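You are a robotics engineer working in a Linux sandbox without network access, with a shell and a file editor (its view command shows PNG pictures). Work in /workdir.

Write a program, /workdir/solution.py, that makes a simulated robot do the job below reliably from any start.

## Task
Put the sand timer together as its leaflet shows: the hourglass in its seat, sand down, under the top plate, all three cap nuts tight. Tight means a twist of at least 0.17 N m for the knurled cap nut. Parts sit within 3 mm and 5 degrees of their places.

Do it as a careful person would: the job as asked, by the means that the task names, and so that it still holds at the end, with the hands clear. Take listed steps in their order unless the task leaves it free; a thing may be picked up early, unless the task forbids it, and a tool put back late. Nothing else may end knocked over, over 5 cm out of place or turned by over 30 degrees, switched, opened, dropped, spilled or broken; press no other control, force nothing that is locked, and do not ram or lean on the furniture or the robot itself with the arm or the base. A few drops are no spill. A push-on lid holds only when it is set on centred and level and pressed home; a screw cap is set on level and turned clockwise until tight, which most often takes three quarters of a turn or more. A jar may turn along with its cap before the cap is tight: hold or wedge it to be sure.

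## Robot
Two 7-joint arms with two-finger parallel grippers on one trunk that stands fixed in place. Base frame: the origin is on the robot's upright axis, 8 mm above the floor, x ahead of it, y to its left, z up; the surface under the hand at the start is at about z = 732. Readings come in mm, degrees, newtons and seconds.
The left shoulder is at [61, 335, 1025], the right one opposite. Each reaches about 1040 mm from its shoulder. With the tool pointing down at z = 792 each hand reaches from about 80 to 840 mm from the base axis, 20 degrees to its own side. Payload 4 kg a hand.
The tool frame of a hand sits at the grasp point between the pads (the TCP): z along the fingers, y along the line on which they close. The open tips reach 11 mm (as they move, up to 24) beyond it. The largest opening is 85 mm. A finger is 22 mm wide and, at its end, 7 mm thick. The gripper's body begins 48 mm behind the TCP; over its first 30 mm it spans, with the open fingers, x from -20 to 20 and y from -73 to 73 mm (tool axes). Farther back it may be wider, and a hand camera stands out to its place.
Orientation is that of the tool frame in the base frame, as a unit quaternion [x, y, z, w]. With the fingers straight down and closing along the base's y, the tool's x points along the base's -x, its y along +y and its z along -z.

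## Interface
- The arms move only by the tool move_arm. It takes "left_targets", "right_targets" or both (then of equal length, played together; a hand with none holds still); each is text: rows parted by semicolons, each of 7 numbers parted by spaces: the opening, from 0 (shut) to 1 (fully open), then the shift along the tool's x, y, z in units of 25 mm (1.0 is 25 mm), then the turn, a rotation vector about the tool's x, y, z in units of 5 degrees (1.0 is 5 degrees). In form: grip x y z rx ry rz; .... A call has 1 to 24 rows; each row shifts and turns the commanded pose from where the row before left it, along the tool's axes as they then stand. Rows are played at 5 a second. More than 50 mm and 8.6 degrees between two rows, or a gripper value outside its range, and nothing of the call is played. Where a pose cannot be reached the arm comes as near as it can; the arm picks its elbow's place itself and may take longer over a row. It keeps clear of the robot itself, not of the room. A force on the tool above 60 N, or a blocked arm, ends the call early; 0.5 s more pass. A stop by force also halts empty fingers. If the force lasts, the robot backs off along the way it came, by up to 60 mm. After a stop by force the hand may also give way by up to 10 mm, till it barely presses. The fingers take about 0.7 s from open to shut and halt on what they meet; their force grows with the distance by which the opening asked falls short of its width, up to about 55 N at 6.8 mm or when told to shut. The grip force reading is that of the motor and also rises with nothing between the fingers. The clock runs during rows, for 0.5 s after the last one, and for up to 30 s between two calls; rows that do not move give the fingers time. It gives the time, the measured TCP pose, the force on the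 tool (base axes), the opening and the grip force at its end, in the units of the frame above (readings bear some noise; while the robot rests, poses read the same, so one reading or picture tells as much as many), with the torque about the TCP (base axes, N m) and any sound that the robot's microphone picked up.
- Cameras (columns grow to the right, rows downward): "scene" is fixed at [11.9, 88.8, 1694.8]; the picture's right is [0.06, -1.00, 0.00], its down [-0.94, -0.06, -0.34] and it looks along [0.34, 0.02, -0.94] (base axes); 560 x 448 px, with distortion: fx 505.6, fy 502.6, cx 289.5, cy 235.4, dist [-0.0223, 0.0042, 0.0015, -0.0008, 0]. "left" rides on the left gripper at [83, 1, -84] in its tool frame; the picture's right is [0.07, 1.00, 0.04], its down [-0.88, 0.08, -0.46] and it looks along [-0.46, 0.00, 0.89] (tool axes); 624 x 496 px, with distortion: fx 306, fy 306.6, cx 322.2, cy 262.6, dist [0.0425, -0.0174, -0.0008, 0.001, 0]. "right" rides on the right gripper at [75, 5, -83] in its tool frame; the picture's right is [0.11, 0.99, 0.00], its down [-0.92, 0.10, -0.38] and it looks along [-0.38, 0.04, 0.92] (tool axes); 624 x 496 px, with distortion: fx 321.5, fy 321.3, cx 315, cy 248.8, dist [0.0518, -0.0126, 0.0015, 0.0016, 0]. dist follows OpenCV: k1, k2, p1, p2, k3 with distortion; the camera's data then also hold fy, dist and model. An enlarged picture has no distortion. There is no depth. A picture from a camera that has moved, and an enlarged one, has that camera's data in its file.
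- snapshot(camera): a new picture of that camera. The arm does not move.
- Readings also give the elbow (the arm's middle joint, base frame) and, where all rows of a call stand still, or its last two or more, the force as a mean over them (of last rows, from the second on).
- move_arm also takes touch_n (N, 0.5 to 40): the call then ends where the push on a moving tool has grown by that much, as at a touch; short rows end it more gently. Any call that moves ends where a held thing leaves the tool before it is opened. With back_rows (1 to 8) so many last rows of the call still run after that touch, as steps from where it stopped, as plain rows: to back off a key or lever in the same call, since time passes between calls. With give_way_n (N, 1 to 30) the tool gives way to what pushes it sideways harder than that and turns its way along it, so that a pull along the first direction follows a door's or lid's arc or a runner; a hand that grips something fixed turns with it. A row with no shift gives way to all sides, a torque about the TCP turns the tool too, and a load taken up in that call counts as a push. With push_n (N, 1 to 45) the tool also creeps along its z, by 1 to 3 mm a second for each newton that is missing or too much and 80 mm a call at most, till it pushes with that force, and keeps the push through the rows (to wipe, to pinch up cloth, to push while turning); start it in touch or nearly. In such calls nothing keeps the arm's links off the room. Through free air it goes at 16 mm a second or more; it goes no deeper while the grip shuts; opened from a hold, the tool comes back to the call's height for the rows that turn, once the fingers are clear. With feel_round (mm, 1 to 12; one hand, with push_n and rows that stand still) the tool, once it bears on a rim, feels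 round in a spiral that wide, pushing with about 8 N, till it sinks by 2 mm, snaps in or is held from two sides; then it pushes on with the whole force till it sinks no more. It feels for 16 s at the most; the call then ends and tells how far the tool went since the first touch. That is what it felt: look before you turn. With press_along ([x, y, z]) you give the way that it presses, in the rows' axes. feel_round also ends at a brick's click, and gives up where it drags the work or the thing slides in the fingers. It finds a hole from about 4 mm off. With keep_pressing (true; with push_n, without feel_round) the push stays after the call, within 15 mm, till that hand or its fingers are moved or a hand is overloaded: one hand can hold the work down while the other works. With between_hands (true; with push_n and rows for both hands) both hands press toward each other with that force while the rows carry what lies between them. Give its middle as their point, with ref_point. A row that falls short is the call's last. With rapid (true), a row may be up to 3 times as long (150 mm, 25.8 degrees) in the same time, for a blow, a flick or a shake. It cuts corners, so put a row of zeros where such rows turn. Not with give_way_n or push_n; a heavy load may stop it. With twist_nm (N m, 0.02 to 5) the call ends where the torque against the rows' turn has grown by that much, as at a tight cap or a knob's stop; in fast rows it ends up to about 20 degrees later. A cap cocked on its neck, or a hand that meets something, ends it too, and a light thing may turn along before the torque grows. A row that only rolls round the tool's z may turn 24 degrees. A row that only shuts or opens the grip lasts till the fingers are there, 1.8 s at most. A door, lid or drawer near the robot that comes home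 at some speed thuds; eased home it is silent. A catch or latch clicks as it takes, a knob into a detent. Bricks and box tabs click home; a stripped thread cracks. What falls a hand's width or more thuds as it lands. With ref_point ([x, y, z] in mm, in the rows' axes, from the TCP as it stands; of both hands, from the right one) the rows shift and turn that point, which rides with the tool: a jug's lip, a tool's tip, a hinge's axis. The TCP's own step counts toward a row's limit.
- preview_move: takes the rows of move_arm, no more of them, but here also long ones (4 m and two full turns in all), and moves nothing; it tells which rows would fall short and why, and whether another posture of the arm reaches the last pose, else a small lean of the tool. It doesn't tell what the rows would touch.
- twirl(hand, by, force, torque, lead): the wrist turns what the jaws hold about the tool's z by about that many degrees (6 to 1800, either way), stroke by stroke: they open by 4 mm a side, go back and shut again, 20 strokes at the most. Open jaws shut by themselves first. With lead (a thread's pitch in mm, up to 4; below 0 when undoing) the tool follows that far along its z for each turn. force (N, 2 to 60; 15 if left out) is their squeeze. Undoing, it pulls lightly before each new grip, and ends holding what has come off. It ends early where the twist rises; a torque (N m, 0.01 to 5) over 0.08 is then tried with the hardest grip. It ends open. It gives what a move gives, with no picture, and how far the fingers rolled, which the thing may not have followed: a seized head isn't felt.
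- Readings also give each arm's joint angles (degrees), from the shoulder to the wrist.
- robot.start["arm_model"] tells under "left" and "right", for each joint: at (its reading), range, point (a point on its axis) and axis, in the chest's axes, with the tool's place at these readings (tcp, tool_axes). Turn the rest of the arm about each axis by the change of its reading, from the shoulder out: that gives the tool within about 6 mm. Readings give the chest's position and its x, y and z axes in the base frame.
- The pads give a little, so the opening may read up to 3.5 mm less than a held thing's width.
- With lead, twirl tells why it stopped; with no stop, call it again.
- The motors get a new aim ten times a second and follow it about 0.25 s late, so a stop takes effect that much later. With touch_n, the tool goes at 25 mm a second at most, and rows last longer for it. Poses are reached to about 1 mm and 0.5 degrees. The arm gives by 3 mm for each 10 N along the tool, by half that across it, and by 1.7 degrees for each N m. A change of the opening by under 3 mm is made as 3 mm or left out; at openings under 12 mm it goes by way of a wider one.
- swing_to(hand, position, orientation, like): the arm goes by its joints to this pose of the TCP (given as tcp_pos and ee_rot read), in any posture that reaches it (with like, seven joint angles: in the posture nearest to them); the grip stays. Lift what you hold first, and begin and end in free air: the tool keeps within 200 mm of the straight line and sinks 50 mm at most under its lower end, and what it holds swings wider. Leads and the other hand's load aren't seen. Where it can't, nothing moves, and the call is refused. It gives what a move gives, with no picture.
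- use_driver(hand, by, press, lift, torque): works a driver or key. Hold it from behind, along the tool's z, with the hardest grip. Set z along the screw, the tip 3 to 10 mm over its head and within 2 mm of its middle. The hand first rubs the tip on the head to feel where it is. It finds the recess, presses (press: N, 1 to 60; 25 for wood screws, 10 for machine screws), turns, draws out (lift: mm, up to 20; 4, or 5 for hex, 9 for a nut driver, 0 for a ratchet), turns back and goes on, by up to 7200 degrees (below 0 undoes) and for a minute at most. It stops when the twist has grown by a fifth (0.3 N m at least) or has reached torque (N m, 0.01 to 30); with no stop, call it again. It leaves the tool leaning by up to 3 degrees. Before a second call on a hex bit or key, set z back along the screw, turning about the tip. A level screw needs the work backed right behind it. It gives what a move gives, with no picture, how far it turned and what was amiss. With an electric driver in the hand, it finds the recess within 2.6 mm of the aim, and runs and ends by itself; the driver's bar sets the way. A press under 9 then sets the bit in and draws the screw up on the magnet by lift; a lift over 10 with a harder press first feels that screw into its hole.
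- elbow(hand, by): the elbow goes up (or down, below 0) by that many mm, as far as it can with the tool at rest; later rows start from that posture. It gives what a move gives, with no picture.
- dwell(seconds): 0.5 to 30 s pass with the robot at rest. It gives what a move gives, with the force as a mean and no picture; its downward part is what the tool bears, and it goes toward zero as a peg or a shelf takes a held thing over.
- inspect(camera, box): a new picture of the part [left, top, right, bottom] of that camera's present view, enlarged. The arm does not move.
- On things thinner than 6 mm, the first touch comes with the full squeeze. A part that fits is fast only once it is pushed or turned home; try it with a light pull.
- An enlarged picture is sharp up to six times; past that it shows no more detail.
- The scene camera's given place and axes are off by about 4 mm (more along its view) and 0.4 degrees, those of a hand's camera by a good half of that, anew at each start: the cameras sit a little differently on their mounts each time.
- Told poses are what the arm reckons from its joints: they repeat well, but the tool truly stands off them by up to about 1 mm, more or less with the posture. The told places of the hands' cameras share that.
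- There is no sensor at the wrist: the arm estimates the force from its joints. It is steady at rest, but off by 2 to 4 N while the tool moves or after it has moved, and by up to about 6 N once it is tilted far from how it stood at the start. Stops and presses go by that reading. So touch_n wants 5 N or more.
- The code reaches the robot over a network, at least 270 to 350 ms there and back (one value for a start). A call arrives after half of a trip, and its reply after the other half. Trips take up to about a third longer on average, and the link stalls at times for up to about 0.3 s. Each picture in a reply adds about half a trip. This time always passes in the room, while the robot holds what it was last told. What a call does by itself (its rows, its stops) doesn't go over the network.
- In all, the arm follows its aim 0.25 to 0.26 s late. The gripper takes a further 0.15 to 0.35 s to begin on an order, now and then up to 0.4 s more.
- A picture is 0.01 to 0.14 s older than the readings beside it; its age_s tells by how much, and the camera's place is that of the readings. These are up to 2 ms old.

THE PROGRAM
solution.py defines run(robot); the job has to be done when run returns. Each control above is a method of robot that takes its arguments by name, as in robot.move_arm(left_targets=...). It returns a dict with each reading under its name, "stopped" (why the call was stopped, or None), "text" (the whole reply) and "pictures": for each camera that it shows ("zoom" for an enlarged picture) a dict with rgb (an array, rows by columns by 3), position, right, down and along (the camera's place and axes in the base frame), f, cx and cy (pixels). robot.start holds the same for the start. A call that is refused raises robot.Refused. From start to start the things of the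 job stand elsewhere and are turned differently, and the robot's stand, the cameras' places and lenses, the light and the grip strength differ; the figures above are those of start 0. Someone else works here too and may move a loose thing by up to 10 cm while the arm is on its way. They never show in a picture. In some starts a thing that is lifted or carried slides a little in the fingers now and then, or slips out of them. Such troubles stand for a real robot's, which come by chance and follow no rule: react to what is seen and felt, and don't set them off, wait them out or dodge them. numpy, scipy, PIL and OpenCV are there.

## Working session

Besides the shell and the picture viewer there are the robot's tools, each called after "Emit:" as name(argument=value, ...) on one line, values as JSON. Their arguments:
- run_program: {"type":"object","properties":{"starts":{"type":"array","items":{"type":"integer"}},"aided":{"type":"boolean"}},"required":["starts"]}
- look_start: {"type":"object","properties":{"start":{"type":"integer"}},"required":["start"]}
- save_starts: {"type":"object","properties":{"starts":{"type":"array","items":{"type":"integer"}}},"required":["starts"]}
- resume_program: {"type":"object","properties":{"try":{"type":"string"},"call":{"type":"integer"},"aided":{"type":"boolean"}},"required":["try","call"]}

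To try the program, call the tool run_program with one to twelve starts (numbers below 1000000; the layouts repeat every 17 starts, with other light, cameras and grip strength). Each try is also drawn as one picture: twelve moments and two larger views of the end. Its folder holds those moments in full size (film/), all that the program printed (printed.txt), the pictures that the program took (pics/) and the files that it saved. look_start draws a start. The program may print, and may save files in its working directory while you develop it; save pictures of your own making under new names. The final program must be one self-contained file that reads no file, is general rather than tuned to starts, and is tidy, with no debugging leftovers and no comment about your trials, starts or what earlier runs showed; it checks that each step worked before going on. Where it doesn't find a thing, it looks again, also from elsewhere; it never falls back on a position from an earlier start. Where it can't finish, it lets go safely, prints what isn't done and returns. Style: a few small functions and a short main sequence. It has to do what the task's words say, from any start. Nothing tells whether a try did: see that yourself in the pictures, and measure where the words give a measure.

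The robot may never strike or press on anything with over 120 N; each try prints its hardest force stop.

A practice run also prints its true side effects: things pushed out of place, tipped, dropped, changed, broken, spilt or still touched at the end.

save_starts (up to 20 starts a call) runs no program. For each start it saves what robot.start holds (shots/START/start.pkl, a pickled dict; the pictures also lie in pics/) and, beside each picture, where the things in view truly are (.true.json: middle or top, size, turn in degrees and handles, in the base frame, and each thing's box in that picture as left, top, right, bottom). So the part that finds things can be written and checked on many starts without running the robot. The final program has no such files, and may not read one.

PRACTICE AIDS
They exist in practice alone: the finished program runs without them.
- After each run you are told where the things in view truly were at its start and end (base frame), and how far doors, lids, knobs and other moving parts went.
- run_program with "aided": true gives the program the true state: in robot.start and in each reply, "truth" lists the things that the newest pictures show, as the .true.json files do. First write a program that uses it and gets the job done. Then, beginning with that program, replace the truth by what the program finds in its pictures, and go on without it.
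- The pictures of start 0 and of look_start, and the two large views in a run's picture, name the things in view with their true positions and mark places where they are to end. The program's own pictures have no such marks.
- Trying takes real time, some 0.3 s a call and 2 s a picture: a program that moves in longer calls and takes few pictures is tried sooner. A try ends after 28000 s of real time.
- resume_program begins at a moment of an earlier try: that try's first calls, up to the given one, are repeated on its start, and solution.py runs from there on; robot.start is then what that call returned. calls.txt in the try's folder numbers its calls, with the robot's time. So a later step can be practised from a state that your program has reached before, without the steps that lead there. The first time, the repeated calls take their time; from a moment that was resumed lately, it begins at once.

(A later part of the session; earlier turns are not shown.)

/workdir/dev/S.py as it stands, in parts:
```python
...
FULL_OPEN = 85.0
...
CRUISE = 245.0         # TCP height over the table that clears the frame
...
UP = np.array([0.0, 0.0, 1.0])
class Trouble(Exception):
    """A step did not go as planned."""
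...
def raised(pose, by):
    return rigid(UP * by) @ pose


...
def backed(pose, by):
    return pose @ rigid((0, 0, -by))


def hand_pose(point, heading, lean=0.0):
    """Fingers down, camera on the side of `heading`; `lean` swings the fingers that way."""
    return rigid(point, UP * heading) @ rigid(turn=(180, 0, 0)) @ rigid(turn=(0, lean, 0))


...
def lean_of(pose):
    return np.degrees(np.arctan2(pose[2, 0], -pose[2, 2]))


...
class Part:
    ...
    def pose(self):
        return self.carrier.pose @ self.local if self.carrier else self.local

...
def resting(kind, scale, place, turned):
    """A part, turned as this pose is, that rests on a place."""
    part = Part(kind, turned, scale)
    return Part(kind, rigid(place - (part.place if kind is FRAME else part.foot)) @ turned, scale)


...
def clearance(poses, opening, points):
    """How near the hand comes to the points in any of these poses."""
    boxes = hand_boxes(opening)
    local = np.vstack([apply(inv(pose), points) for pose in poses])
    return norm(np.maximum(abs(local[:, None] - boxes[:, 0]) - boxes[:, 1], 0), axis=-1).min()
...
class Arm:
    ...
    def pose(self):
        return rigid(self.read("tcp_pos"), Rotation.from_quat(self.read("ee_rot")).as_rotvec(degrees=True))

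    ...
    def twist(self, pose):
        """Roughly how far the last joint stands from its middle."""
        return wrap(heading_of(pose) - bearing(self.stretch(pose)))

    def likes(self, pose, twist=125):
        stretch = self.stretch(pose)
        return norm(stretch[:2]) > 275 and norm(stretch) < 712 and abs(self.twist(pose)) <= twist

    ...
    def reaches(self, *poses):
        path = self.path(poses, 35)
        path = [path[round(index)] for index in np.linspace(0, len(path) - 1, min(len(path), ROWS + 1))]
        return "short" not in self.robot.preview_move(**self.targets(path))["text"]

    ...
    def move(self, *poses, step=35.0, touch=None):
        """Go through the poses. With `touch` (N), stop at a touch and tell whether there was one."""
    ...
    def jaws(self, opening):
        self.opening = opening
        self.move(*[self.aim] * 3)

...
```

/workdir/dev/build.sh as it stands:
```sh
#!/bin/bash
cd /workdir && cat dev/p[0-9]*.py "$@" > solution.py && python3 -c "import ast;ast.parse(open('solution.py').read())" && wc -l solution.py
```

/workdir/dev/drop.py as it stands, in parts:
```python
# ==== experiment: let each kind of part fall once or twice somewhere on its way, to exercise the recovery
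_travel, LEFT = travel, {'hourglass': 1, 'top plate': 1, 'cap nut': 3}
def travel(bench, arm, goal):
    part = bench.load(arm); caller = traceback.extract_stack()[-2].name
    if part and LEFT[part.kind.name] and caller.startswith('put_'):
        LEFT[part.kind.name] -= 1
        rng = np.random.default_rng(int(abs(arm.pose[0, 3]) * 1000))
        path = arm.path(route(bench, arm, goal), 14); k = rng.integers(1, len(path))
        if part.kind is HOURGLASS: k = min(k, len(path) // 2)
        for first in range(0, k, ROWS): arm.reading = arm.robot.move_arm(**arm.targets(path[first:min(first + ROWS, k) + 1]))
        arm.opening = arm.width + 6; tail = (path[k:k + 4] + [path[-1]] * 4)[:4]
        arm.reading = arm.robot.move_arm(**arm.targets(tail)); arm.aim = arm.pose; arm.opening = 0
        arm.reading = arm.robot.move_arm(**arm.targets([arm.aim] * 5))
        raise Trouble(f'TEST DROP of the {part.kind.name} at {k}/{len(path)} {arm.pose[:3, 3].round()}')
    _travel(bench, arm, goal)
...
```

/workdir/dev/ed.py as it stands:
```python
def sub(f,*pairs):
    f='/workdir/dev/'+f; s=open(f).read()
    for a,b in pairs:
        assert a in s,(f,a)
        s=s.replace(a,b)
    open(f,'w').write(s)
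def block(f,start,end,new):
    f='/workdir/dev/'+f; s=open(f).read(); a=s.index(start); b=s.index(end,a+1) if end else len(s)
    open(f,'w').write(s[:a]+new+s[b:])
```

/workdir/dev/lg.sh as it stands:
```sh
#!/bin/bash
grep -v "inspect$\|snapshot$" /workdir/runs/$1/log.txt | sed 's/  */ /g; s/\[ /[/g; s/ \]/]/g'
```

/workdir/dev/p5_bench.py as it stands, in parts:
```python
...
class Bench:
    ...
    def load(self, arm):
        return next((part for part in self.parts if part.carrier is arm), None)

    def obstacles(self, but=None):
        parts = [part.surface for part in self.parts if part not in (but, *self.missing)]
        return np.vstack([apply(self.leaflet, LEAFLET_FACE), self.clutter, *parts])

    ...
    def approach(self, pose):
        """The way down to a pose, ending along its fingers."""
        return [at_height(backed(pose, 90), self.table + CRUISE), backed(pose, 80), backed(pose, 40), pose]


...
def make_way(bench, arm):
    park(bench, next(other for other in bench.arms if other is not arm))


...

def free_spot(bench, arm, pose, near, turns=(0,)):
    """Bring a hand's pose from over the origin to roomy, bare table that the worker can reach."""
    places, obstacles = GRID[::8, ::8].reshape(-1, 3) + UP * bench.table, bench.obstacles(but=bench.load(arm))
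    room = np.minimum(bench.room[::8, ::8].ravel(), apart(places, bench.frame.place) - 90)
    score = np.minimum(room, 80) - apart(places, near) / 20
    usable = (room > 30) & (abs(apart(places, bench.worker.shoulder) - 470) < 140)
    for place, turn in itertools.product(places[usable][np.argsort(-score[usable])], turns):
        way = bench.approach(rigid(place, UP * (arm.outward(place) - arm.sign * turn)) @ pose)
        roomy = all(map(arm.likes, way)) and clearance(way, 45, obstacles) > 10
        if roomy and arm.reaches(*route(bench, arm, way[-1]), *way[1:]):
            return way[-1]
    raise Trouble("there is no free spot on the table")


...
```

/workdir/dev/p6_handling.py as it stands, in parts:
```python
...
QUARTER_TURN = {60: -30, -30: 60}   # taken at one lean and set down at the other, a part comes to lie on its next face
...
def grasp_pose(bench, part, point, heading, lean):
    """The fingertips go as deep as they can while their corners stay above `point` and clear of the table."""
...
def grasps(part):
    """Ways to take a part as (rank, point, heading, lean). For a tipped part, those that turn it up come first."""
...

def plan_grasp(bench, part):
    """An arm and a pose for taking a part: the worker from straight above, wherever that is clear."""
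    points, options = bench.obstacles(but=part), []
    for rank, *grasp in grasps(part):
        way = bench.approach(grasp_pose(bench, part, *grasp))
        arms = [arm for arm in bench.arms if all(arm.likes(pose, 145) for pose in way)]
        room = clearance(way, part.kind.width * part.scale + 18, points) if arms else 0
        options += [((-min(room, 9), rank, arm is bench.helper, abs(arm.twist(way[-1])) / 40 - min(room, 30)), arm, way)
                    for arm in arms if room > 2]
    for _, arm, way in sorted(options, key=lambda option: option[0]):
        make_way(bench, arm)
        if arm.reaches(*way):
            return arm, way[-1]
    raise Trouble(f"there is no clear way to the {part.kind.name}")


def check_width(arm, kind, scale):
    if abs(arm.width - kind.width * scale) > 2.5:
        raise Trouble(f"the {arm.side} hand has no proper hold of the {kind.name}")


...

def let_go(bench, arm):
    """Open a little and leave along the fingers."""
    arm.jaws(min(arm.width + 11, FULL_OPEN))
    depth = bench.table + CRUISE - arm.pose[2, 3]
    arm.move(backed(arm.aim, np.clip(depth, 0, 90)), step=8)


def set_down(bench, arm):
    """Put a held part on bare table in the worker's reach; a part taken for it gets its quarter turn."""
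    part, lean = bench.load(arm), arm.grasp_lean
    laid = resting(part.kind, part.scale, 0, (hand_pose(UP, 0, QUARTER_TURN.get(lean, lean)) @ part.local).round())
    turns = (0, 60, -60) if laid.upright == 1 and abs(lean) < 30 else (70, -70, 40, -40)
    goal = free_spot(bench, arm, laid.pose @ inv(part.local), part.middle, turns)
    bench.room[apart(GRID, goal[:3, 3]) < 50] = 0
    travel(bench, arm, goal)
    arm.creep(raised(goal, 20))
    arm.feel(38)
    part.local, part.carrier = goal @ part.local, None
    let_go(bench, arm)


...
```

```bash
cd /workdir; grep -H "left the tool" runs/*/log.txt | grep -v PRINT | sed 's/  */ /g; s/runs.//; s/.log.txt//; s/ F \[.*ez [0-9.]*//; s/(.* hand).*//' | cut -c1-160
```

```text
017_start34:191 pick l t416 [501.6, 178.3, 810.2] h26.5 l-0.0 stopped in row 6 
017_start35:193 put_nut>carry>travel r t552 [453.5, 3.1, 977.4] h28.9 l0.3 heard: thud stopped in row 12 
017_start35:354 make_safe>set_down>creep r t986 [489.0, -221.5, 926.3] h38.6 l-0.1 heard: thud stopped in row 11 
020_start38:62 put_hourglass>travel r t132 [477.2, -210.5, 945.3] h-40.6 l-0.1 stopped in row 18 
020_start40:58 pick r t124 [479.7, 48.9, 936.4] h45.3 l-0.4 stopped in row 5 
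020_start40:162 put_plate>travel r t343 [456.2, -115.5, 873.1] h131.1 l-0.4 stopped in row 4 
020_start40:324 pick r t861 [469.8, 81.3, 823.9] h44.4 l-0.1 stopped in row 6 
020_start40:365 pick r t946 [482.9, 77.2, 824.9] h45.0 l0.2 stopped in row 6 
020_start40:488 set_down>creep l t1380 [531.9, -21.0, 876.4] h-37.1 l0.2 heard: thud stopped in row 24 
020_start42:129 put_plate>travel r t274 [359.7, 81.4, 990.3] h25.0 l0.2 heard: thud stopped in row 24 
020_start42:270 put_nut>travel r t709 [431.2, 22.5, 936.9] h45.5 l0.5 heard: thud stopped in row 9 
020_start42:313 set_down>travel r t793 [529.6, -15.1, 990.2] h123.8 l-0.1 heard: thud stopped in row 16 
020_start42:354 pick r t876 [389.3, -11.8, 823.1] h45.2 l0.0 stopped in row 6 
023_start38:146 withdraw>make_safe>set_down>travel r t434 [425.0, -58.1, 945.1] h53.7 l0.5 stopped in row 24 
025_start2:112 pick r t218 [582.8, -103.2, 906.3] h30.0 l0.2 stopped in row 5 
025_start2:248 pick r t488 [416.2, -88.3, 794.8] h30.4 l-0.0 stopped in row 5 
025_start2:612 put_nut>travel r t1412 [447.2, -38.5, 874.2] h33.9 l0.3 heard: thud stopped in row 16 
025_start5:111 pick r t217 [499.8, -291.1, 939.4] h-14.1 l0.4 stopped in row 6 
025_start5:152 put_hourglass r t287 [500.4, -292.0, 939.6] h-13.8 l0.1 stopped in row 1 
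025_start5:220 put_plate>travel r t409 [401.2, -49.3, 836.1] h-0.1 l0.2 stopped in row 4 
```

```bash
cd /workdir/dev && python3 - <<'E'
from ed import *
sub('p5_bench.py',
('''def free_spot(bench, arm, pose, near, turns=(0,)):
    """Bring a hand's pose from over the origin to roomy, bare table that the worker can reach."""''',
'''def free_spot(bench, arm, pose, near, turns=(0,), suits=lambda goal: True):
    """Bring a hand's pose from over the origin to roomy, bare table that the worker can reach."""'''),
('''        if roomy and arm.reaches(''','''        if roomy and suits(way[-1]) and arm.reaches('''))
block('p6_handling.py','def plan_grasp','\n\ndef check_width','''def clear_grasps(bench, part, obstacles):
    """Arms with their ways to a part, best first: the worker from straight above, wherever that is clear."""
    options = []
    for rank, *grasp in grasps(part):
        way = bench.approach(grasp_pose(bench, part, *grasp))
        arms = [arm for arm in bench.arms if all(arm.likes(pose, 145) for pose in way)]
        room = clearance(way, part.kind.width * part.scale + 18, obstacles) if arms else 0
        for arm in arms if room > 2 else ():
            ease = min(room, 30) - abs(arm.twist(way[-1])) / 40
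            options.append(((-min(room, 9), rank, arm is bench.helper, -ease), arm, way))
    return [option[1:] for option in sorted(options, key=lambda option: option[0])]


def plan_grasp(bench, part):
    for arm, way in clear_grasps(bench, part, bench.obstacles(but=part)):
        make_way(bench, arm)
        if arm.reaches(*way):
            return arm, way[-1]
    raise Trouble(f"there is no clear way to the {part.kind.name}")
''')
block('p6_handling.py','def let_go','    bench.room[apart','''def let_go(bench, arm):
    """Open a little and leave along the fingers, or else upward."""
    arm.jaws(min(arm.width + 11, FULL_OPEN))
    distance = np.clip(bench.table + CRUISE - arm.pose[2, 3], 0, 80)
    away = backed(arm.aim, distance)
    arm.move(away if arm.reaches(away) else raised(arm.aim, distance), step=8)


def set_down(bench, arm):
    """Put a held part on bare table in the worker's reach; a part taken for it gets its quarter turn."""
    def leaves_room_to_turn(goal):
        ways = clear_grasps(bench, Part(part.kind, goal @ part.local, part.scale), bench.obstacles(but=part))
        return any(round(lean_of(way[-1])) in QUARTER_TURN for _, way in ways[:1])

    part, lean = bench.load(arm), arm.grasp_lean
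    laid = resting(part.kind, part.scale, 0, (hand_pose(UP, 0, QUARTER_TURN.get(lean, lean)) @ part.local).round())
    turns = (0, 60, -60) if laid.upright == 1 and abs(lean) < 30 else (70, -70, 40, -40)
    goal = free_spot(bench, arm, laid.pose @ inv(part.local), part.middle, turns,
                     lambda goal: laid.upright == 1 or leaves_room_to_turn(goal))
''')
E
sed -i "s/LEFT = travel, {'hourglass': 1, 'top plate': 1, 'cap nut': 3}/LEFT = travel, {'hourglass': 1, 'top plate': 2, 'cap nut': 3}/; s/if part.kind is HOURGLASS: k = min(k, len(path) \/\/ 2)/if part.kind is HOURGLASS: k = max(k, len(path) - 1 - k % 8)/" drop.py
cd .. && dev/build.sh dev/dbg.py dev/drop.py
```

```text
1247 solution.py
```

Emit:
run_program(starts=[5,10,12,14], aided=true)

```text
start 5: the program ran to its end; ended at 3225 s after 1509 calls; force stops 0; side effects: none; picture: runs/026_start5/film.png
truly, at the start (base frame, mm): sand timer frame middle [442.0, -185.0, 826.0], turned 82.0 degrees; hourglass middle [541.0, -360.0, 812.0], turned 41.0 degrees; three-armed top plate middle [449.0, -30.0, 754.0], turned -29.0 degrees; knurled cap nut middle [291.0, -196.0, 756.0], turned -106.0 degrees; knurled cap nut middle [334.0, -176.0, 756.0], turned 86.0 degrees; knurled cap nut middle [415.0, -323.0, 756.0], turned 12.0 degrees; business card box middle [458.0, 142.0, 778.0], turned -52.0 degrees; yellow video plug middle [416.0, -497.0, 754.0], turned -134.0 degrees; demo reel box middle [399.0, 245.0, 756.0], turned 55.0 degrees; yellow video lead middle [338.0, -505.0, 751.0]; yellow video plug middle [467.0, -595.0, 754.0], turned -116.0 degrees; leaflet middle [690.0, -178.0, 881.0], turned -94.0 degrees; red mailer right inner wall middle [434.0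, 331.0, 750.0], turned to 0.0 degrees (shut 90.0, open 0.0); white sound plug middle [414.0, -690.0, 753.0], turned -110.0 degrees; red mailer right wall top middle [435.0, 366.0, 750.0], turned to 0.0 degrees (shut 90.0, open 0.0); white sound plug middle [393.0, -723.0, 753.0], turned -102.0 degrees
truly, at the end (base frame, mm): sand timer frame middle [439.0, -182.0, 826.0], turned 83.0 degrees; hourglass middle [439.0, -182.0, 824.0], turned 90.0 degrees; three-armed top plate middle [444.0, -177.0, 890.0], turned -37.0 degrees; knurled cap nut middle [463.0, -151.0, 905.0], turned -99.0 degrees; knurled cap nut middle [400.0, -178.0, 905.0], turned -69.0 degrees; knurled cap nut middle [454.0, -218.0, 908.0], turned 33.0 degrees; yellow video plug middle [416.0, -497.0, 754.0], turned -134.0 degrees; red mailer front wall middle [349.0, 537.0, 750.0], turned to 0.0 degrees (shut 90.0, open 0.0); yellow video lead middle [338.0, -505.0, 751.0]; red mailer middle [440.0, 534.0, 750.0], turned -92.0 degrees; yellow video plug middle [467.0, -595.0, 754.0], turned -116.0 degrees; red mailer right front ear middle [347.0, 413.0, 750.0], turned to -0.0 degrees (shut 90.0, open 0.0); red mailer right outer wall middle [436.0, 401.0, 750.0], turned to -0.0 degrees (shut 90.0, open 0.0); red mailer back wall middle [531.0, 531.0, 750.0], turned to -0.0 degrees (shut 90.0, open 0.0); red mailer left outer wall middle [444.0, 667.0, 750.0], turned to -0.0 degrees (shut 90.0, open 0.0); red mailer right wall top middle [435.0, 366.0, 750.0], turned to 0.0 degrees (shut 90.0, open 0.0)
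truly, parts that move: red mailer right inner wall turns from 90 (shut) to 0 (open) degrees: 0 at the start, 0 to 0 on the way, 0 at the end; red mailer right wall top turns from 90 (shut) to 0 (open) degrees: 0 at the start, 0 to 0 on the way, 0 at the end; red mailer right front ear turns from 90 (shut) to 0 (open) degrees: -0 at the start, -0 to -0 on the way, -0 at the end; red mailer right outer wall turns from 90 (shut) to 0 (open) degrees: -0 at the start, -0 to -0 on the way, -0 at the end; red mailer right lid wing turns from 90 (shut) to 0 (open) degrees: 0 at the start, 0 to 0 on the way, 0 at the end; red mailer right back ear turns from 90 (shut) to 0 (open) degrees: 0 at the start, 0 to 0 on the way, 0 at the end; red mailer front wall turns from 90 (shut) to 0 (open) degrees: 0 at the start, 0 to 0 on the way, 0 at the end; red mailer back wall turns from 90 (shut) to 0 (open) degrees: -0 at the start, -0 to -0 on the way, -0 at the end
Trouble: TEST DROP of the hourglass at 22/23 [ 444. -185.  937.].
Trouble: TEST DROP of the top plate at 18/23 [ 353. -160.  964.].
Trouble: the right arm did not arrive: stopped in row 10 (right hand): the held thing left the tool; the commanded pose is now the measured one.
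Trouble: TEST DROP of the top plate at 16/30 [345. -94. 888.].
Trouble: TEST DROP of the cap nut at 17/18 [ 456. -223.  963.].
Trouble: the left arm did not arrive: stopped in row 6 (left hand): the held thing left the tool; the commanded pose is now the measured one.
Trouble: TEST DROP of the cap nut at 2/27 [332. -24. 815.].
Trouble: TEST DROP of the cap nut at 19/25 [ 392. -157.  963.].
Trouble: the cap nut was not found.
Trouble: the cap nut was not found.
Trouble: the cap nut was not found.
Trouble: the cap nut was not found.
Trouble: the cap nut was not found.
Trouble: the cap nut was not found.
Trouble: the cap nut was not found.
Trouble: the cap nut was not found.
Trouble: the cap nut was not found.
Trouble: the cap nut was not found.
Trouble: the cap nut was not found.
Trouble: the cap nut was not found.
Not done: fit and tighten nut 3.

start 10: the program ran to its end; ended at 2869 s after 1420 calls; force stops 0; side effects: none; picture: runs/026_start10/film.png
truly, at the start (base frame, mm): sand timer frame middle [510.0, 90.0, 820.0], turned -90.0 degrees; hourglass middle [441.0, -32.0, 805.0], turned 76.0 degrees; three-armed top plate middle [337.0, -121.0, 747.0], turned 91.0 degrees; knurled cap nut middle [458.0, 282.0, 749.0], turned 7.0 degrees; knurled cap nut middle [372.0, 135.0, 749.0], turned -32.0 degrees; knurled cap nut middle [541.0, -79.0, 749.0], turned -95.0 degrees; business card box middle [533.0, 380.0, 748.0], turned -63.0 degrees; demo reel box middle [401.0, 405.0, 748.0], turned -153.0 degrees; yellow video plug middle [438.0, -366.0, 746.0], turned -101.0 degrees; leaflet middle [733.0, -35.0, 873.0], turned -95.0 degrees; red mailer right lid wing middle [497.0, 515.0, 742.0], turned to 0.0 degrees (shut 90.0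, open 0.0); yellow video lead middle [349.0, -402.0, 743.0]; yellow video plug middle [490.0, -417.0, 746.0], turned -90.0 degrees
truly, at the end (base frame, mm): sand timer frame middle [510.0, 90.0, 820.0], turned -90.0 degrees; hourglass middle [554.0, 46.0, 771.0], turned 46.0 degrees; three-armed top plate middle [507.0, 83.0, 884.0], turned 150.0 degrees; knurled cap nut middle [490.0, 124.0, 903.0], turned -16.0 degrees; knurled cap nut middle [431.0, -60.0, 749.0], turned -8.0 degrees; knurled cap nut middle [499.0, 71.0, 899.0], turned -75.0 degrees; white sound plug middle [405.0, -572.0, 746.0], turned -108.0 degrees; white sound plug middle [422.0, -468.0, 746.0], turned -70.0 degrees; red mailer right back ear middle [429.0, 577.0, 742.0], turned to 0.0 degrees (shut 90.0, open 0.0); white sound lead middle [296.0, -514.0, 743.0]; demo reel box middle [401.0, 405.0, 748.0], turned -153.0 degrees; red mailer right inner wall middle [310.0, 593.0, 742.0], turned to 0.0 degrees (shut 90.0, open 0.0); red mailer right wall top middle [336.0, 616.0, 742.0], turned to 0.0 degrees (shut 90.0, open 0.0); red mailer right lid wing middle [497.0, 515.0, 742.0], turned to 0.0 degrees (shut 90.0, open 0.0); yellow video lead middle [349.0, -402.0, 743.0]; red mailer right outer wall middle [363.0, 639.0, 742.0], turned to -0.0 degrees (shut 90.0, open 0.0)
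truly, parts that move: red mailer right lid wing turns from 90 (shut) to 0 (open) degrees: 0 at the start, 0 to 0 on the way, 0 at the end; red mailer right back ear turns from 90 (shut) to 0 (open) degrees: 0 at the start, 0 to 0 on the way, 0 at the end; red mailer tuck flap turns from 90 (shut) to 0 (open) degrees: -0 at the start, -0 to -0 on the way, -0 at the end; red mailer back wall turns from 90 (shut) to 0 (open) degrees: -0 at the start, -0 to -0 on the way, -0 at the end; red mailer lid turns from 90 (shut) to 0 (open) degrees: -0 at the start, -0 to -0 on the way, -0 at the end; red mailer right inner wall turns from 90 (shut) to 0 (open) degrees: 0 at the start, 0 to 0 on the way, 0 at the end; red mailer right wall top turns from 90 (shut) to 0 (open) degrees: 0 at the start, 0 to 0 on the way, 0 at the end; red mailer right outer wall turns from 90 (shut) to 0 (open) degrees: -0 at the start, -0 to -0 on the way, -0 at the end
Trouble: TEST DROP of the hourglass at 20/27 [528.  58. 931.].
Trouble: the top plate is not where it was expected.
Trouble: TEST DROP of the top plate at 20/31 [408. 106. 956.].
Trouble: TEST DROP of the top plate at 23/27 [464. 172. 956.].
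Trouble: TEST DROP of the cap nut at 10/20 [422. 128. 941.].
Trouble: TEST DROP of the cap nut at 21/22 [491.  57. 956.].
Trouble: TEST DROP of the cap nut at 20/22 [490. 125. 956.].
Trouble: the cap nut is not where it was expected.
Trouble: the cap nut is not where it was expected.
Trouble: the cap nut is not where it was expected.
Trouble: the cap nut is not where it was expected.
Trouble: the cap nut is not where it was expected.
Trouble: the cap nut is not where it was expected.
Trouble: the cap nut is not where it was expected.
Trouble: the cap nut is not where it was expected.
Trouble: the cap nut is not where it was expected.
Not done: fit and tighten nut 1, fit and tighten nut 2, fit and tighten nut 3.

start 12: the program ran to its end; ended at 3090 s after 5657 calls; force stops 0; side effects: st glass is still touched; picture: runs/026_start12/film.png
truly, at the start (base frame, mm): sand timer frame middle [510.0, -86.0, 829.0], turned -106.0 degrees; hourglass middle [531.0, 55.0, 814.0], turned -166.0 degrees; three-armed top plate middle [370.0, 170.0, 752.0], turned -52.0 degrees; knurled cap nut middle [333.0, -160.0, 754.0], turned 116.0 degrees; knurled cap nut middle [395.0, 42.0, 754.0], turned -117.0 degrees; knurled cap nut middle [440.0, -169.0, 754.0], turned 66.0 degrees; business card box middle [467.0, 289.0, 753.0], turned -31.0 degrees; demo reel box middle [334.0, 288.0, 753.0], turned -4.0 degrees; yellow video plug middle [552.0, -389.0, 751.0], turned -82.0 degrees; red mailer right lid wing middle [451.0, 387.0, 747.0], turned to 0.0 degrees (shut 90.0, open 0.0); yellow video lead middle [424.0, -439.0, 748.0]; leaflet middle [753.0, -30.0, 878.0], turned -86.0 degrees; red mailer right back ear middle [366.0, 421.0, 747.0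], turned to 0.0 degrees (shut 90.0, open 0.0); red mailer right inner wall middle [249.0, 394.0, 747.0], turned to 0.0 degrees (shut 90.0, open 0.0)
truly, at the end (base frame, mm): sand timer frame middle [510.0, -86.0, 829.0], turned -106.0 degrees; hourglass middle [605.0, 68.0, 789.0], turned 158.0 degrees; three-armed top plate middle [370.0, 170.0, 752.0], turned -52.0 degrees; knurled cap nut middle [333.0, -160.0, 754.0], turned 116.0 degrees; knurled cap nut middle [395.0, 42.0, 754.0], turned -117.0 degrees; knurled cap nut middle [440.0, -169.0, 754.0], turned 66.0 degrees; leaflet middle [756.0, -30.0, 878.0], turned -86.0 degrees; business card box middle [467.0, 289.0, 753.0], turned -31.0 degrees; red mailer right lid wing middle [451.0, 387.0, 747.0], turned to 0.0 degrees (shut 90.0, open 0.0); red mailer tuck flap middle [580.0, 446.0, 747.0], turned to -0.0 degrees (shut 90.0, open 0.0); red mailer back wall middle [426.0, 529.0, 747.0], turned to -0.0 degrees (shut 90.0, open 0.0); red mailer middle [346.0, 572.0, 747.0], turned -118.0 degrees; demo reel box middle [334.0, 288.0, 753.0], turned -4.0 degrees; red mailer right back ear middle [366.0, 421.0, 747.0], turned to 0.0 degrees (shut 90.0, open 0.0); red mailer right outer wall middle [282.0, 455.0, 747.0], turned to -0.0 degrees (shut 90.0, open 0.0); red mailer lid middle [505.0, 486.0, 747.0], turned to -0.0 degrees (shut 90.0, open 0.0)
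truly, parts that move: red mailer right lid wing turns from 90 (shut) to 0 (open) degrees: 0 at the start, 0 to 0 on the way, 0 at the end; red mailer right back ear turns from 90 (shut) to 0 (open) degrees: 0 at the start, 0 to 0 on the way, 0 at the end; red mailer right inner wall turns from 90 (shut) to 0 (open) degrees: 0 at the start, 0 to 0 on the way, 0 at the end; red mailer right wall top turns from 90 (shut) to 0 (open) degrees: 0 at the start, 0 to 0 on the way, 0 at the end; red mailer tuck flap turns from 90 (shut) to 0 (open) degrees: -0 at the start, -0 to -0 on the way, -0 at the end; red mailer lid turns from 90 (shut) to 0 (open) degrees: -0 at the start, -0 to -0 on the way, -0 at the end; red mailer back wall turns from 90 (shut) to 0 (open) degrees: -0 at the start, -0 to -0 on the way, -0 at the end; red mailer right outer wall turns from 90 (shut) to 0 (open) degrees: -0 at the start, -0 to -0 on the way, -0 at the end
Trouble: TEST DROP of the hourglass at 16/20 [542. -47. 947.].
Trouble: the right hand has no proper hold of the hourglass.
Trouble: there is no free spot on the table.
Trouble: there is no free spot on the table.
Trouble: there is no free spot on the table.
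Trouble: there is no free spot on the table.
Trouble: there is no free spot on the table.
Trouble: there is no free spot on the table.
Trouble: there is no free spot on the table.
Trouble: there is no free spot on the table.
Trouble: there is no free spot on the table.
Trouble: there is no free spot on the table.
Trouble: there is no free spot on the table.
Trouble: there is no free spot on the table.
Trouble: there is no free spot on the table.
Trouble: there is no free spot on the table.
Trouble: there is no free spot on the table.
Trouble: there is no free spot on the table.
Trouble: there is no free spot on the table.
Trouble: there is no free spot on the table.
Trouble: there is no free spot on the table.
Trouble: there is no free spot on the table.
Trouble: there is no free spot on the table.
Trouble: there is no free spot on the table.
Not done: seat the hourglass, put the top plate on, fit and tighten nut 1, fit and tighten nut 2, fit and tighten nut 3.

start 14: the program ran to its end; ended at 2619 s after 1011 calls; force stops 0; side effects: none; picture: runs/026_start14/film.png
truly, at the start (base frame, mm): sand timer frame middle [527.0, -25.0, 836.0], turned 5.0 degrees; hourglass middle [394.0, 16.0, 820.0], turned 1.0 degrees; three-armed top plate middle [567.0, 118.0, 755.0], turned 8.0 degrees; knurled cap nut middle [401.0, 134.0, 757.0], turned 155.0 degrees; knurled cap nut middle [406.0, 233.0, 757.0], turned -17.0 degrees; knurled cap nut middle [571.0, -242.0, 757.0], turned -68.0 degrees; yellow video plug middle [557.0, -329.0, 754.0], turned -89.0 degrees; leaflet middle [783.0, -39.0, 881.0], turned -86.0 degrees; demo reel box middle [408.0, 308.0, 756.0], turned 3.0 degrees; business card box middle [529.0, 303.0, 775.0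], turned -59.0 degrees; yellow video lead middle [408.0, -379.0, 751.0]; red mailer right inner wall middle [360.0, 457.0, 750.0], turned to 0.0 degrees (shut 90.0, open 0.0); red mailer right wall top middle [377.0, 487.0, 750.0], turned to 0.0 degrees (shut 90.0, open 0.0); white sound plug middle [524.0, -502.0, 753.0], turned -102.0 degrees; red mailer right back ear middle [477.0, 484.0, 750.0], turned to 0.0 degrees (shut 90.0, open 0.0); red mailer right lid wing middle [562.0, 451.0, 750.0], turned to 0.0 degrees (shut 90.0, open 0.0)
truly, at the end (base frame, mm): sand timer frame middle [532.0, -27.0, 836.0], turned 4.0 degrees; hourglass middle [532.0, -27.0, 834.0], turned 40.0 degrees; three-armed top plate middle [540.0, -32.0, 909.0], turned -116.0 degrees; knurled cap nut middle [495.0, -52.0, 925.0], turned 131.0 degrees; knurled cap nut middle [571.0, -47.0, 925.0], turned 143.0 degrees; knurled cap nut middle [529.0, 17.0, 925.0], turned 44.0 degrees; red mailer right outer wall middle [393.0, 519.0, 750.0], turned to -0.0 degrees (shut 90.0, open 0.0); white sound lead middle [378.0, -489.0, 751.0]; red mailer right wall top middle [377.0, 487.0, 750.0], turned to 0.0 degrees (shut 90.0, open 0.0); yellow video plug middle [456.0, -516.0, 754.0], turned -162.0 degrees; red mailer right inner wall middle [360.0, 457.0, 750.0], turned to 0.0 degrees (shut 90.0, open 0.0); white sound plug middle [446.0, -570.0, 753.0], turned -136.0 degrees; red mailer right front ear middle [319.0, 569.0, 750.0], turned to -0.0 degrees (shut 90.0, open 0.0); red mailer right back ear middle [477.0, 484.0, 750.0], turned to 0.0 degrees (shut 90.0, open 0.0); white sound plug middle [524.0, -502.0, 753.0], turned -102.0 degrees; red mailer middle [456.0, 636.0, 750.0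], turned -118.0 degrees
truly, parts that move: red mailer right inner wall turns from 90 (shut) to 0 (open) degrees: 0 at the start, 0 to 0 on the way, 0 at the end; red mailer right wall top turns from 90 (shut) to 0 (open) degrees: 0 at the start, 0 to 0 on the way, 0 at the end; red mailer right back ear turns from 90 (shut) to 0 (open) degrees: 0 at the start, 0 to 0 on the way, 0 at the end; red mailer right lid wing turns from 90 (shut) to 0 (open) degrees: 0 at the start, 0 to 0 on the way, 0 at the end; red mailer right outer wall turns from 90 (shut) to 0 (open) degrees: -0 at the start, -0 to -0 on the way, -0 at the end; red mailer tuck flap turns from 90 (shut) to 0 (open) degrees: -0 at the start, -0 to -0 on the way, -0 at the end; red mailer lid turns from 90 (shut) to 0 (open) degrees: -0 at the start, -0 to -0 on the way, -0 at the end; red mailer right front ear turns from 90 (shut) to 0 (open) degrees: -0 at the start, -0 to -0 on the way, -0 at the end
Trouble: TEST DROP of the hourglass at 15/20 [515. -19. 958.].
Trouble: TEST DROP of the top plate at 4/27 [534.  82. 915.].
Trouble: TEST DROP of the top plate at 12/21 [403. -44. 979.].
Trouble: TEST DROP of the cap nut at 10/26 [ 569. -143.  890.].
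Trouble: TEST DROP of the cap nut at 20/22 [490. -50. 978.].
Trouble: TEST DROP of the cap nut at 2/25 [424. 112. 841.].
Trouble: it found no way there; nothing moved.
The sand timer is assembled.
```

```bash
cd /workdir; dev/lg.sh 026_start10 | grep -v "survey\|park\|ERR" | sed -n '/TEST DROP of the hour/,/PRINT.*top plate is not/p' | cut -c1-260 | head -50; echo; dev/lg.sh 026_start12 | grep -v "survey\|park\|ERR" | sed -n '/TEST DROP of the hour/,/PRINT.*free spot/p' | cut -c1-260 | head -34; echo; dev/lg.sh 026_start14 | grep -B5 "PRINT.*no way" | cut -c1-250
```

```text
PRINT Trouble: TEST DROP of the hourglass at 20/27 [528. 58. 931.].
77 withdraw>make_safe>let_go>jaws l t162 [528.4, 58.2, 930.7] h-14.4 l-0.5 F [0.0, 0.0, 0.4] w 10.8 0.1 q7 -26.1 ez 1353.1
78 withdraw>make_safe>let_go>reaches preview_move every row is in reach
79 withdraw>make_safe>let_go l t164 [528.9, 58.2, 986.3] h-14.4 l-0.4 F [0.1, -0.5, 0.0] w 10.8 0.1 q7 -24.8 ez 1364.0
80 withdraw>make_safe>let_go>jaws r t166 [379.9, -520.1, 1080.0] h-60.2 l0.0 F [-0.5, -0.9, -0.5] w 85.1 0.0 q7 -29.0 ez 1440.9
81 withdraw>make_safe>let_go>reaches preview_move every row is in reach
82 withdraw>make_safe>let_go r t167 [379.9, -520.0, 1080.0] h-60.2 l0.0 F [-0.5, -1.1, -0.3] w 85.1 0.1 q7 -29.0 ez 1440.9
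 FIT frame 8 q0.99 d [-0.15 2.28 0.] [0. 0. -0.22] at [509.85 89.78 740.8] -0.2 s0.991
 FIT hourglass 8 q0.99 d [0. -0.71 -1.04] [-1.96 0. 0.] at [595.9 -2.96 762.61] 72.0 s0.991
 FIT top plate 8 q1.00 d [0.71 1.07 0.] [0. 0. 0.76] at [344.43 -121.35 740.8] 60.8 s0.991
 FIT cap nut 8 q1.00 d [-0.76 -0.21 0.] [0. 0. 0.48] at [371.74 134.79 740.8] 0.5 s0.991
 FIT cap nut 8 q1.00 d [0.82 -0.4 0.] [0. 0. 0.09] at [458.32 282.1 740.8] 0.1 s0.991
 FIT cap nut 8 q0.98 d [2.38 -0.67 0.] [0. 0. 0.14] at [539.88 -78.17 740.8] 0.1 s0.991
 FOUND ('fra', [510.0, 90.0, 820.0], [0.0, 0.0, 1.0]) ('hou', [574.0, -64.0, 763.0], [-0.34, -0.94, 0.0]) ('top', [344.0, -121.0, 747.0], [0.0, 0.0, 1.0]) ('cap', [372.0, 135.0, 749.0], [0.0, 0.0, 1.0]) ('cap', [458.0, 282.0, 749.0], [0.0, 0.0, 1.0]) ('cap', [
 TRUTH ('frame', [510.0, 90.0, 820.0], 0) ('glass', [575.0, -63.0, 762.0], 89) ('plate', [337.0, -121.0, 747.0], 0) ('p nut', [458.0, 282.0, 749.0], 0) ('p nut', [372.0, 135.0, 749.0], 0) ('p nut', [540.0, -78.0, 749.0], 0)
111 examine>travel l t221 [563.6, -56.7, 985.9] h-37.6 l-0.1 F [-0.4, 0.8, 0.6] w 85.1 0.1 q7 -7.0 ez 1289.1
 EXAM hourglass up 0 [574.39 -63.31 762.61] axis [-0.35 -0.94 0.] 0.77 0.02 0.02 0.02 0.74 0.13 0.01 0.00 0.01 0.05 0.17 0.08 0.02 0.00
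117 plan_grasp>reaches preview_move every row is in reach
118 pick>travel r t235 [551.2, -124.9, 986.1] h69.5 l0.1 F [2.1, -1.8, -0.4] w 44.5 0.0 q7 35.6 ez 1367.8
119 pick>creep r t240 [551.8, -125.0, 866.0] h69.8 l-0.1 F [0.2, -1.3, 0.3] w 44.5 0.1 q7 32.7 ez 1337.0
120 pick>creep r t242 [551.9, -125.0, 861.0] h69.8 l-0.1 F [0.7, -1.7, -1.1] w 44.5 0.0 q7 32.6 ez 1334.9
121 pick>creep r t245 [551.5, -123.2, 821.0] h69.8 l-0.1 F [1.4, -1.6, -0.9] w 44.5 0.1 q7 31.3 ez 1317.8
 FIT hourglass 1 q0.69 d [0. -0.48 -0.15] [0.52 -0. 0.] at [597.24 -2.91 762.61] 72.0 s0.991
123 pick>creep r t248 [553.3, -125.5, 801.3] h70.3 l-0.1 F [1.9, -0.1, 0.0] w 44.5 0.1 q7 31.5 ez 1309.0
124 pick>creep r t249 [553.6, -124.6, 786.5] h70.3 l-0.1 F [2.2, -1.3, 0.2] w 44.5 0.0 q7 31.0 ez 1301.1
125 pick>creep r t251 [553.9, -124.3, 781.8] h70.3 l-0.1 F [-0.1, 0.2, 0.4] w 44.5 0.1 q7 30.9 ez 1299.2
126 pick>jaws r t253 [553.7, -124.3, 781.9] h70.3 l-0.1 F [-0.2, 0.3, 0.7] w 26.8 82.8 q7 30.9 ez 1299.2
127 pick r t255 [553.1, -124.5, 831.3] h70.3 l-0.2 F [2.2, -1.3, -0.9] w 26.8 82.8 q7 32.3 ez 1321.9
128 set_down>free_spot>reaches preview_move every row is in reach
129 set_down>travel r t261 [529.8, -112.6, 938.9] h-36.4 l0.3 F [1.4, -2.2, -0.9] w 26.8 83.1 q7 -61.2 ez 1377.1
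130 set_down>travel r t264 [397.1, -42.9, 938.4] h-36.4 l0.3 F [1.0, -1.1, -1.1] w 26.8 82.9 q7 -77.5 ez 1407.9
131 set_down>creep r t270 [398.5, -41.2, 820.6] h-36.8 l0.1 F [2.1, -0.2, 0.2] w 26.8 82.5 q7 -77.9 ez 1368.8
132 set_down>creep r t272 [398.8, -40.4, 801.1] h-36.8 l0.1 F [1.0, -1.3, -1.3] w 26.8 82.5 q7 -77.9 ez 1360.0
133 set_down>feel r t275 [398.5, -40.8, 782.3] h-37.0 l0.1 F [1.7, -0.4, 0.8] w 26.8 82.4 q7 -77.9 ez 1349.9 stopped in row 14 (right hand): TOUCH 
 FEEL [-0.16 -0.67 19.6] [-0.12 0.14 0.25]
134 set_down>let_go>jaws r t277 [398.6, -40.8, 782.3] h-37.0 l-0.4 F [0.9, -1.3, -0.1] w 38.0 0.0 q7 -77.3 ez 1349.9
135 set_down>let_go>reaches preview_move every row is in reach
136 set_down>let_go r t280 [399.2, -40.6, 863.2] h-37.0 l-0.4 F [0.8, -0.5, -1.9] w 38.0 0.1 q7 -77.1 ez 1386.0
141 examine>travel l t293 [462.5, -91.0, 986.3] h-46.4 l-0.2 F [0.1, 0.8, 2.1] w 85.1 0.2 q7 -11.5 ez 1332.0
 EXAM hourglass up 0 [450.34 -78.41 762.61] axis [-0.8 0.6 0.] 0.86 0.08 0.03 0.01 0.00 0.04 0.04 0.49 0.01 0.00 0.00 0.01 0.05 0.86
147 plan_grasp>reaches preview_move every row is in reach
148 pick>travel r t307 [356.9, -65.0, 997.3] h120.0 l-26.5 F [1.9, -1.1, -1.0] w 44.1 0.0 q7 38.9 ez 1397.1
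149 pick>travel r t309 [354.0, -6.1, 985.8] h143.3 l-30.0 F [2.3, -0.2, -0.3] w 44.1 0.0 q7 47.9 ez 1387.1
150 pick>creep r t314 [355.1, -7.1, 867.6] h143.3 l-30.0 F [2.7, -1.1, 0.8] w 44.1 0.1 q7 34.3 ez 1342.9
151 pick>creep r t316 [357.9, -9.2, 848.2] h143.2 l-30.0 F [1.4, -2.1, 0.3] w 44.1 0.0 q7 32.3 ez 1334.1
152 pick>creep r t319 [373.8, -21.1, 813.6] h143.2 l-30.0 F [2.2, -0.7, -0.5] w 44.1 0.0 q7 29.7 ez 1318.0
 FIT hourglass 1 q0.61 d [0. 0.81 0.71] [0.04 0. -0.] at [501.92 -115.82 762.61] 93.2 s0.991
154 pick>creep r t321 [382.1, -26.7, 796.0] h143.2 l-30.0 F [2.2, 0.0, -0.9] w 44.1 0.1 q7 28.4 ez 1308.0
155 pick>creep r t323 [387.9, -30.5, 784.2] h143.7 l-30.0 F [1.9, -1.1, -0.2] w 44.1 0.0 q7 28.4 ez 1301.0
156 pick>creep r t324 [388.6, -32.5, 778.3] h143.2 l-30.0 F [3.3, -0.8, 0.1] w 44.1 0.1 q7 26.9 ez 1298.0

PRINT Trouble: TEST DROP of the hourglass at 16/20 [542. -47. 947.].
73 withdraw>make_safe>let_go>jaws r t150 [542.4, -47.2, 946.7] h-23.5 l-0.1 F [-1.2, -1.3, -1.2] w 10.8 0.1 q7 -67.0 ez 1342.1
74 withdraw>make_safe>let_go>reaches preview_move every row is in reach
75 withdraw>make_safe>let_go r t153 [541.8, -46.6, 990.9] h-23.5 l-0.0 F [-2.2, -1.0, -1.7] w 10.8 0.1 q7 -65.7 ez 1351.0
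76 withdraw>make_safe>let_go>jaws l t154 [380.2, 520.0, 1080.1] h59.9 l-0.1 F [1.3, -0.4, -0.3] w 85.3 0.1 q7 -28.4 ez 1441.1
77 withdraw>make_safe>let_go>reaches preview_move every row is in reach
78 withdraw>make_safe>let_go l t156 [380.2, 520.0, 1080.1] h59.9 l-0.1 F [1.3, -0.3, -0.2] w 85.3 0.0 q7 -28.4 ez 1441.1
 FIT frame 8 q0.99 d [-0.28 -0.04 0.] [0. 0. 1.43] at [510.09 -85.27 745.4] 103.4 s1.054
 FIT hourglass 8 q0.63 d [1.48 -0. 0.] [0. 0. 0.25] at [591.48 27.5 745.4] 0.2 s1.054
 FIT hourglass 8 q0.99 d [-0. 1.08 -0.66] [4.13 -0. -0.] at [585.08 7.95 768.59] -112.0 s1.054
 FIT top plate 8 q0.99 d [-0.06 0.01 0.] [0. 0. 2.43] at [362.45 164.97 745.4] 38.4 s1.054
 FIT cap nut 8 q1.00 d [-0.21 0.99 0.] [0. 0. 0.22] at [332.29 -159.01 745.4] 0.2 s1.054
 FIT cap nut 8 q1.00 d [-0.07 0.48 0.] [0. 0. -0.15] at [394.93 42.98 745.4] -0.1 s1.054
 FIT cap nut 8 q1.00 d [0.2 -0.55 0.] [0. 0. -0.02] at [440.2 -168.05 745.4] -0.0 s1.054
 FOUND ('fra', [510.0, -85.0, 829.0], [0.0, 0.0, 1.0]) ('hou', [606.0, 73.0, 769.0], [0.31, 0.95, 0.0]) ('top', [362.0, 165.0, 752.0], [0.0, 0.0, 1.0]) ('cap', [332.0, -159.0, 754.0], [0.0, 0.0, 1.0]) ('cap', [395.0, 43.0, 754.0], [0.0, 0.0, 1.0]) ('cap', [440
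 TRUTH ('frame', [510.0, -86.0, 829.0], 0) ('glass', [606.0, 73.0, 768.0], 90) ('plate', [370.0, 170.0, 752.0], 0) ('p nut', [333.0, -160.0, 754.0], 0) ('p nut', [395.0, 42.0, 754.0], 0) ('p nut', [440.0, -169.0, 754.0], 0)
103 examine>travel r t202 [572.0, 46.9, 990.6] h36.6 l-0.3 F [-2.8, 0.4, -0.9] w 84.8 0.0 q7 -11.9 ez 1272.8
 EXAM hourglass up 0 [605.79 73.39 768.59] axis [0.31 0.95 0.] 0.78 0.03 0.25 0.10 0.34 0.15 0.02 0.03 0.02 0.08 0.44 0.14 0.01 0.03
105 plan_grasp>reaches preview_move every row is in reach
106 pick>travel r t207 [603.6, 66.2, 990.2] h71.8 l44.9 F [0.5, 0.4, -0.6] w 45.9 0.0 q7 22.7 ez 1283.0
107 pick>creep r t213 [604.7, 69.6, 871.2] h71.8 l44.9 F [0.1, -0.7, 0.9] w 45.9 0.1 q7 22.7 ez 1236.0
108 pick>creep r t216 [605.8, 73.3, 838.2] h71.7 l44.9 F [0.1, -0.7, -1.3] w 45.9 0.1 q7 22.8 ez 1220.1
109 pick>creep r t218 [614.8, 99.8, 810.4] h71.8 l44.9 F [-1.5, -0.8, 1.1] w 45.9 0.0 q7 22.4 ez 1197.9
 FIT hourglass 1 q0.99 d [-0. -0.13 -0.42] [0.46 -0. -0.] at [584.03 7.97 768.59] -112.0 s1.054
111 pick>creep r t220 [617.0, 112.2, 795.1] h71.9 l44.8 F [-1.6, -0.6, 0.7] w 45.9 0.1 q7 22.2 ez 1186.9
112 pick>creep r t222 [621.4, 121.6, 786.5] h72.2 l45.3 F [-0.6, -0.5, -1.2] w 45.9 0.0 q7 22.9 ez 1176.0
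113 pick>creep r t224 [621.3, 126.0, 781.9] h72.3 l45.2 F [-2.9, -0.4, 0.8] w 45.9 0.1 q7 22.7 ez 1172.9
114 pick>jaws r t226 [621.7, 126.1, 781.6] h72.1 l45.3 F [-2.4, -0.4, -0.8] w 40.5 90.1 q7 22.7 ez 1173.3
PRINT Trouble: the right hand has no proper hold of the hourglass.
115 withdraw>make_safe>let_go>jaws r t227 [621.7, 126.0, 781.7] h72.1 l45.3 F [-2.3, -0.1, -0.5] w 51.6 0.1 q7 22.7 ez 1173.3
116 withdraw>make_safe>let_go>reaches preview_move every row is in reach
117 withdraw>make_safe>let_go r t231 [604.1, 71.8, 837.8] h72.1 l45.3 F [1.5, 1.6, -3.0] w 51.6 0.0 q7 23.7 ez 1220.0
118 withdraw>make_safe>let_go>jaws l t232 [379.9, 520.1, 1080.3] h60.0 l-0.3 F [1.0, -1.6, -0.7] w 85.3 0.1 q7 -28.6 ez 1440.9
119 withdraw>make_safe>let_go>reaches preview_move every row is in reach

1001 withdraw>make_safe>let_go l t2605 [380.0, 520.3, 1079.9] h60.1 l0.1 F [0.2, -0.9, 0.0] w 32.0 0.0 q7 -28.5 ez 1441.0
1002 withdraw>park r t2606 [527.7, 16.8, 993.6] h4.2 l0.2 F [1.3, 1.2, 1.1] w 45.6 0.0 q7 116.7 ez 1247.9
1003 withdraw>park>reaches preview_move every row is in reach
1004 withdraw>park r t2611 [381.1, -519.1, 1080.6] h-60.0 l0.1 F [1.2, 1.2, 1.4] w 45.6 0.0 q7 100.3 ez 1322.0
1005 withdraw>park>swing swing_to REFUSED it found no way there; nothing moved
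PRINT Trouble: it found no way there; nothing moved.
```

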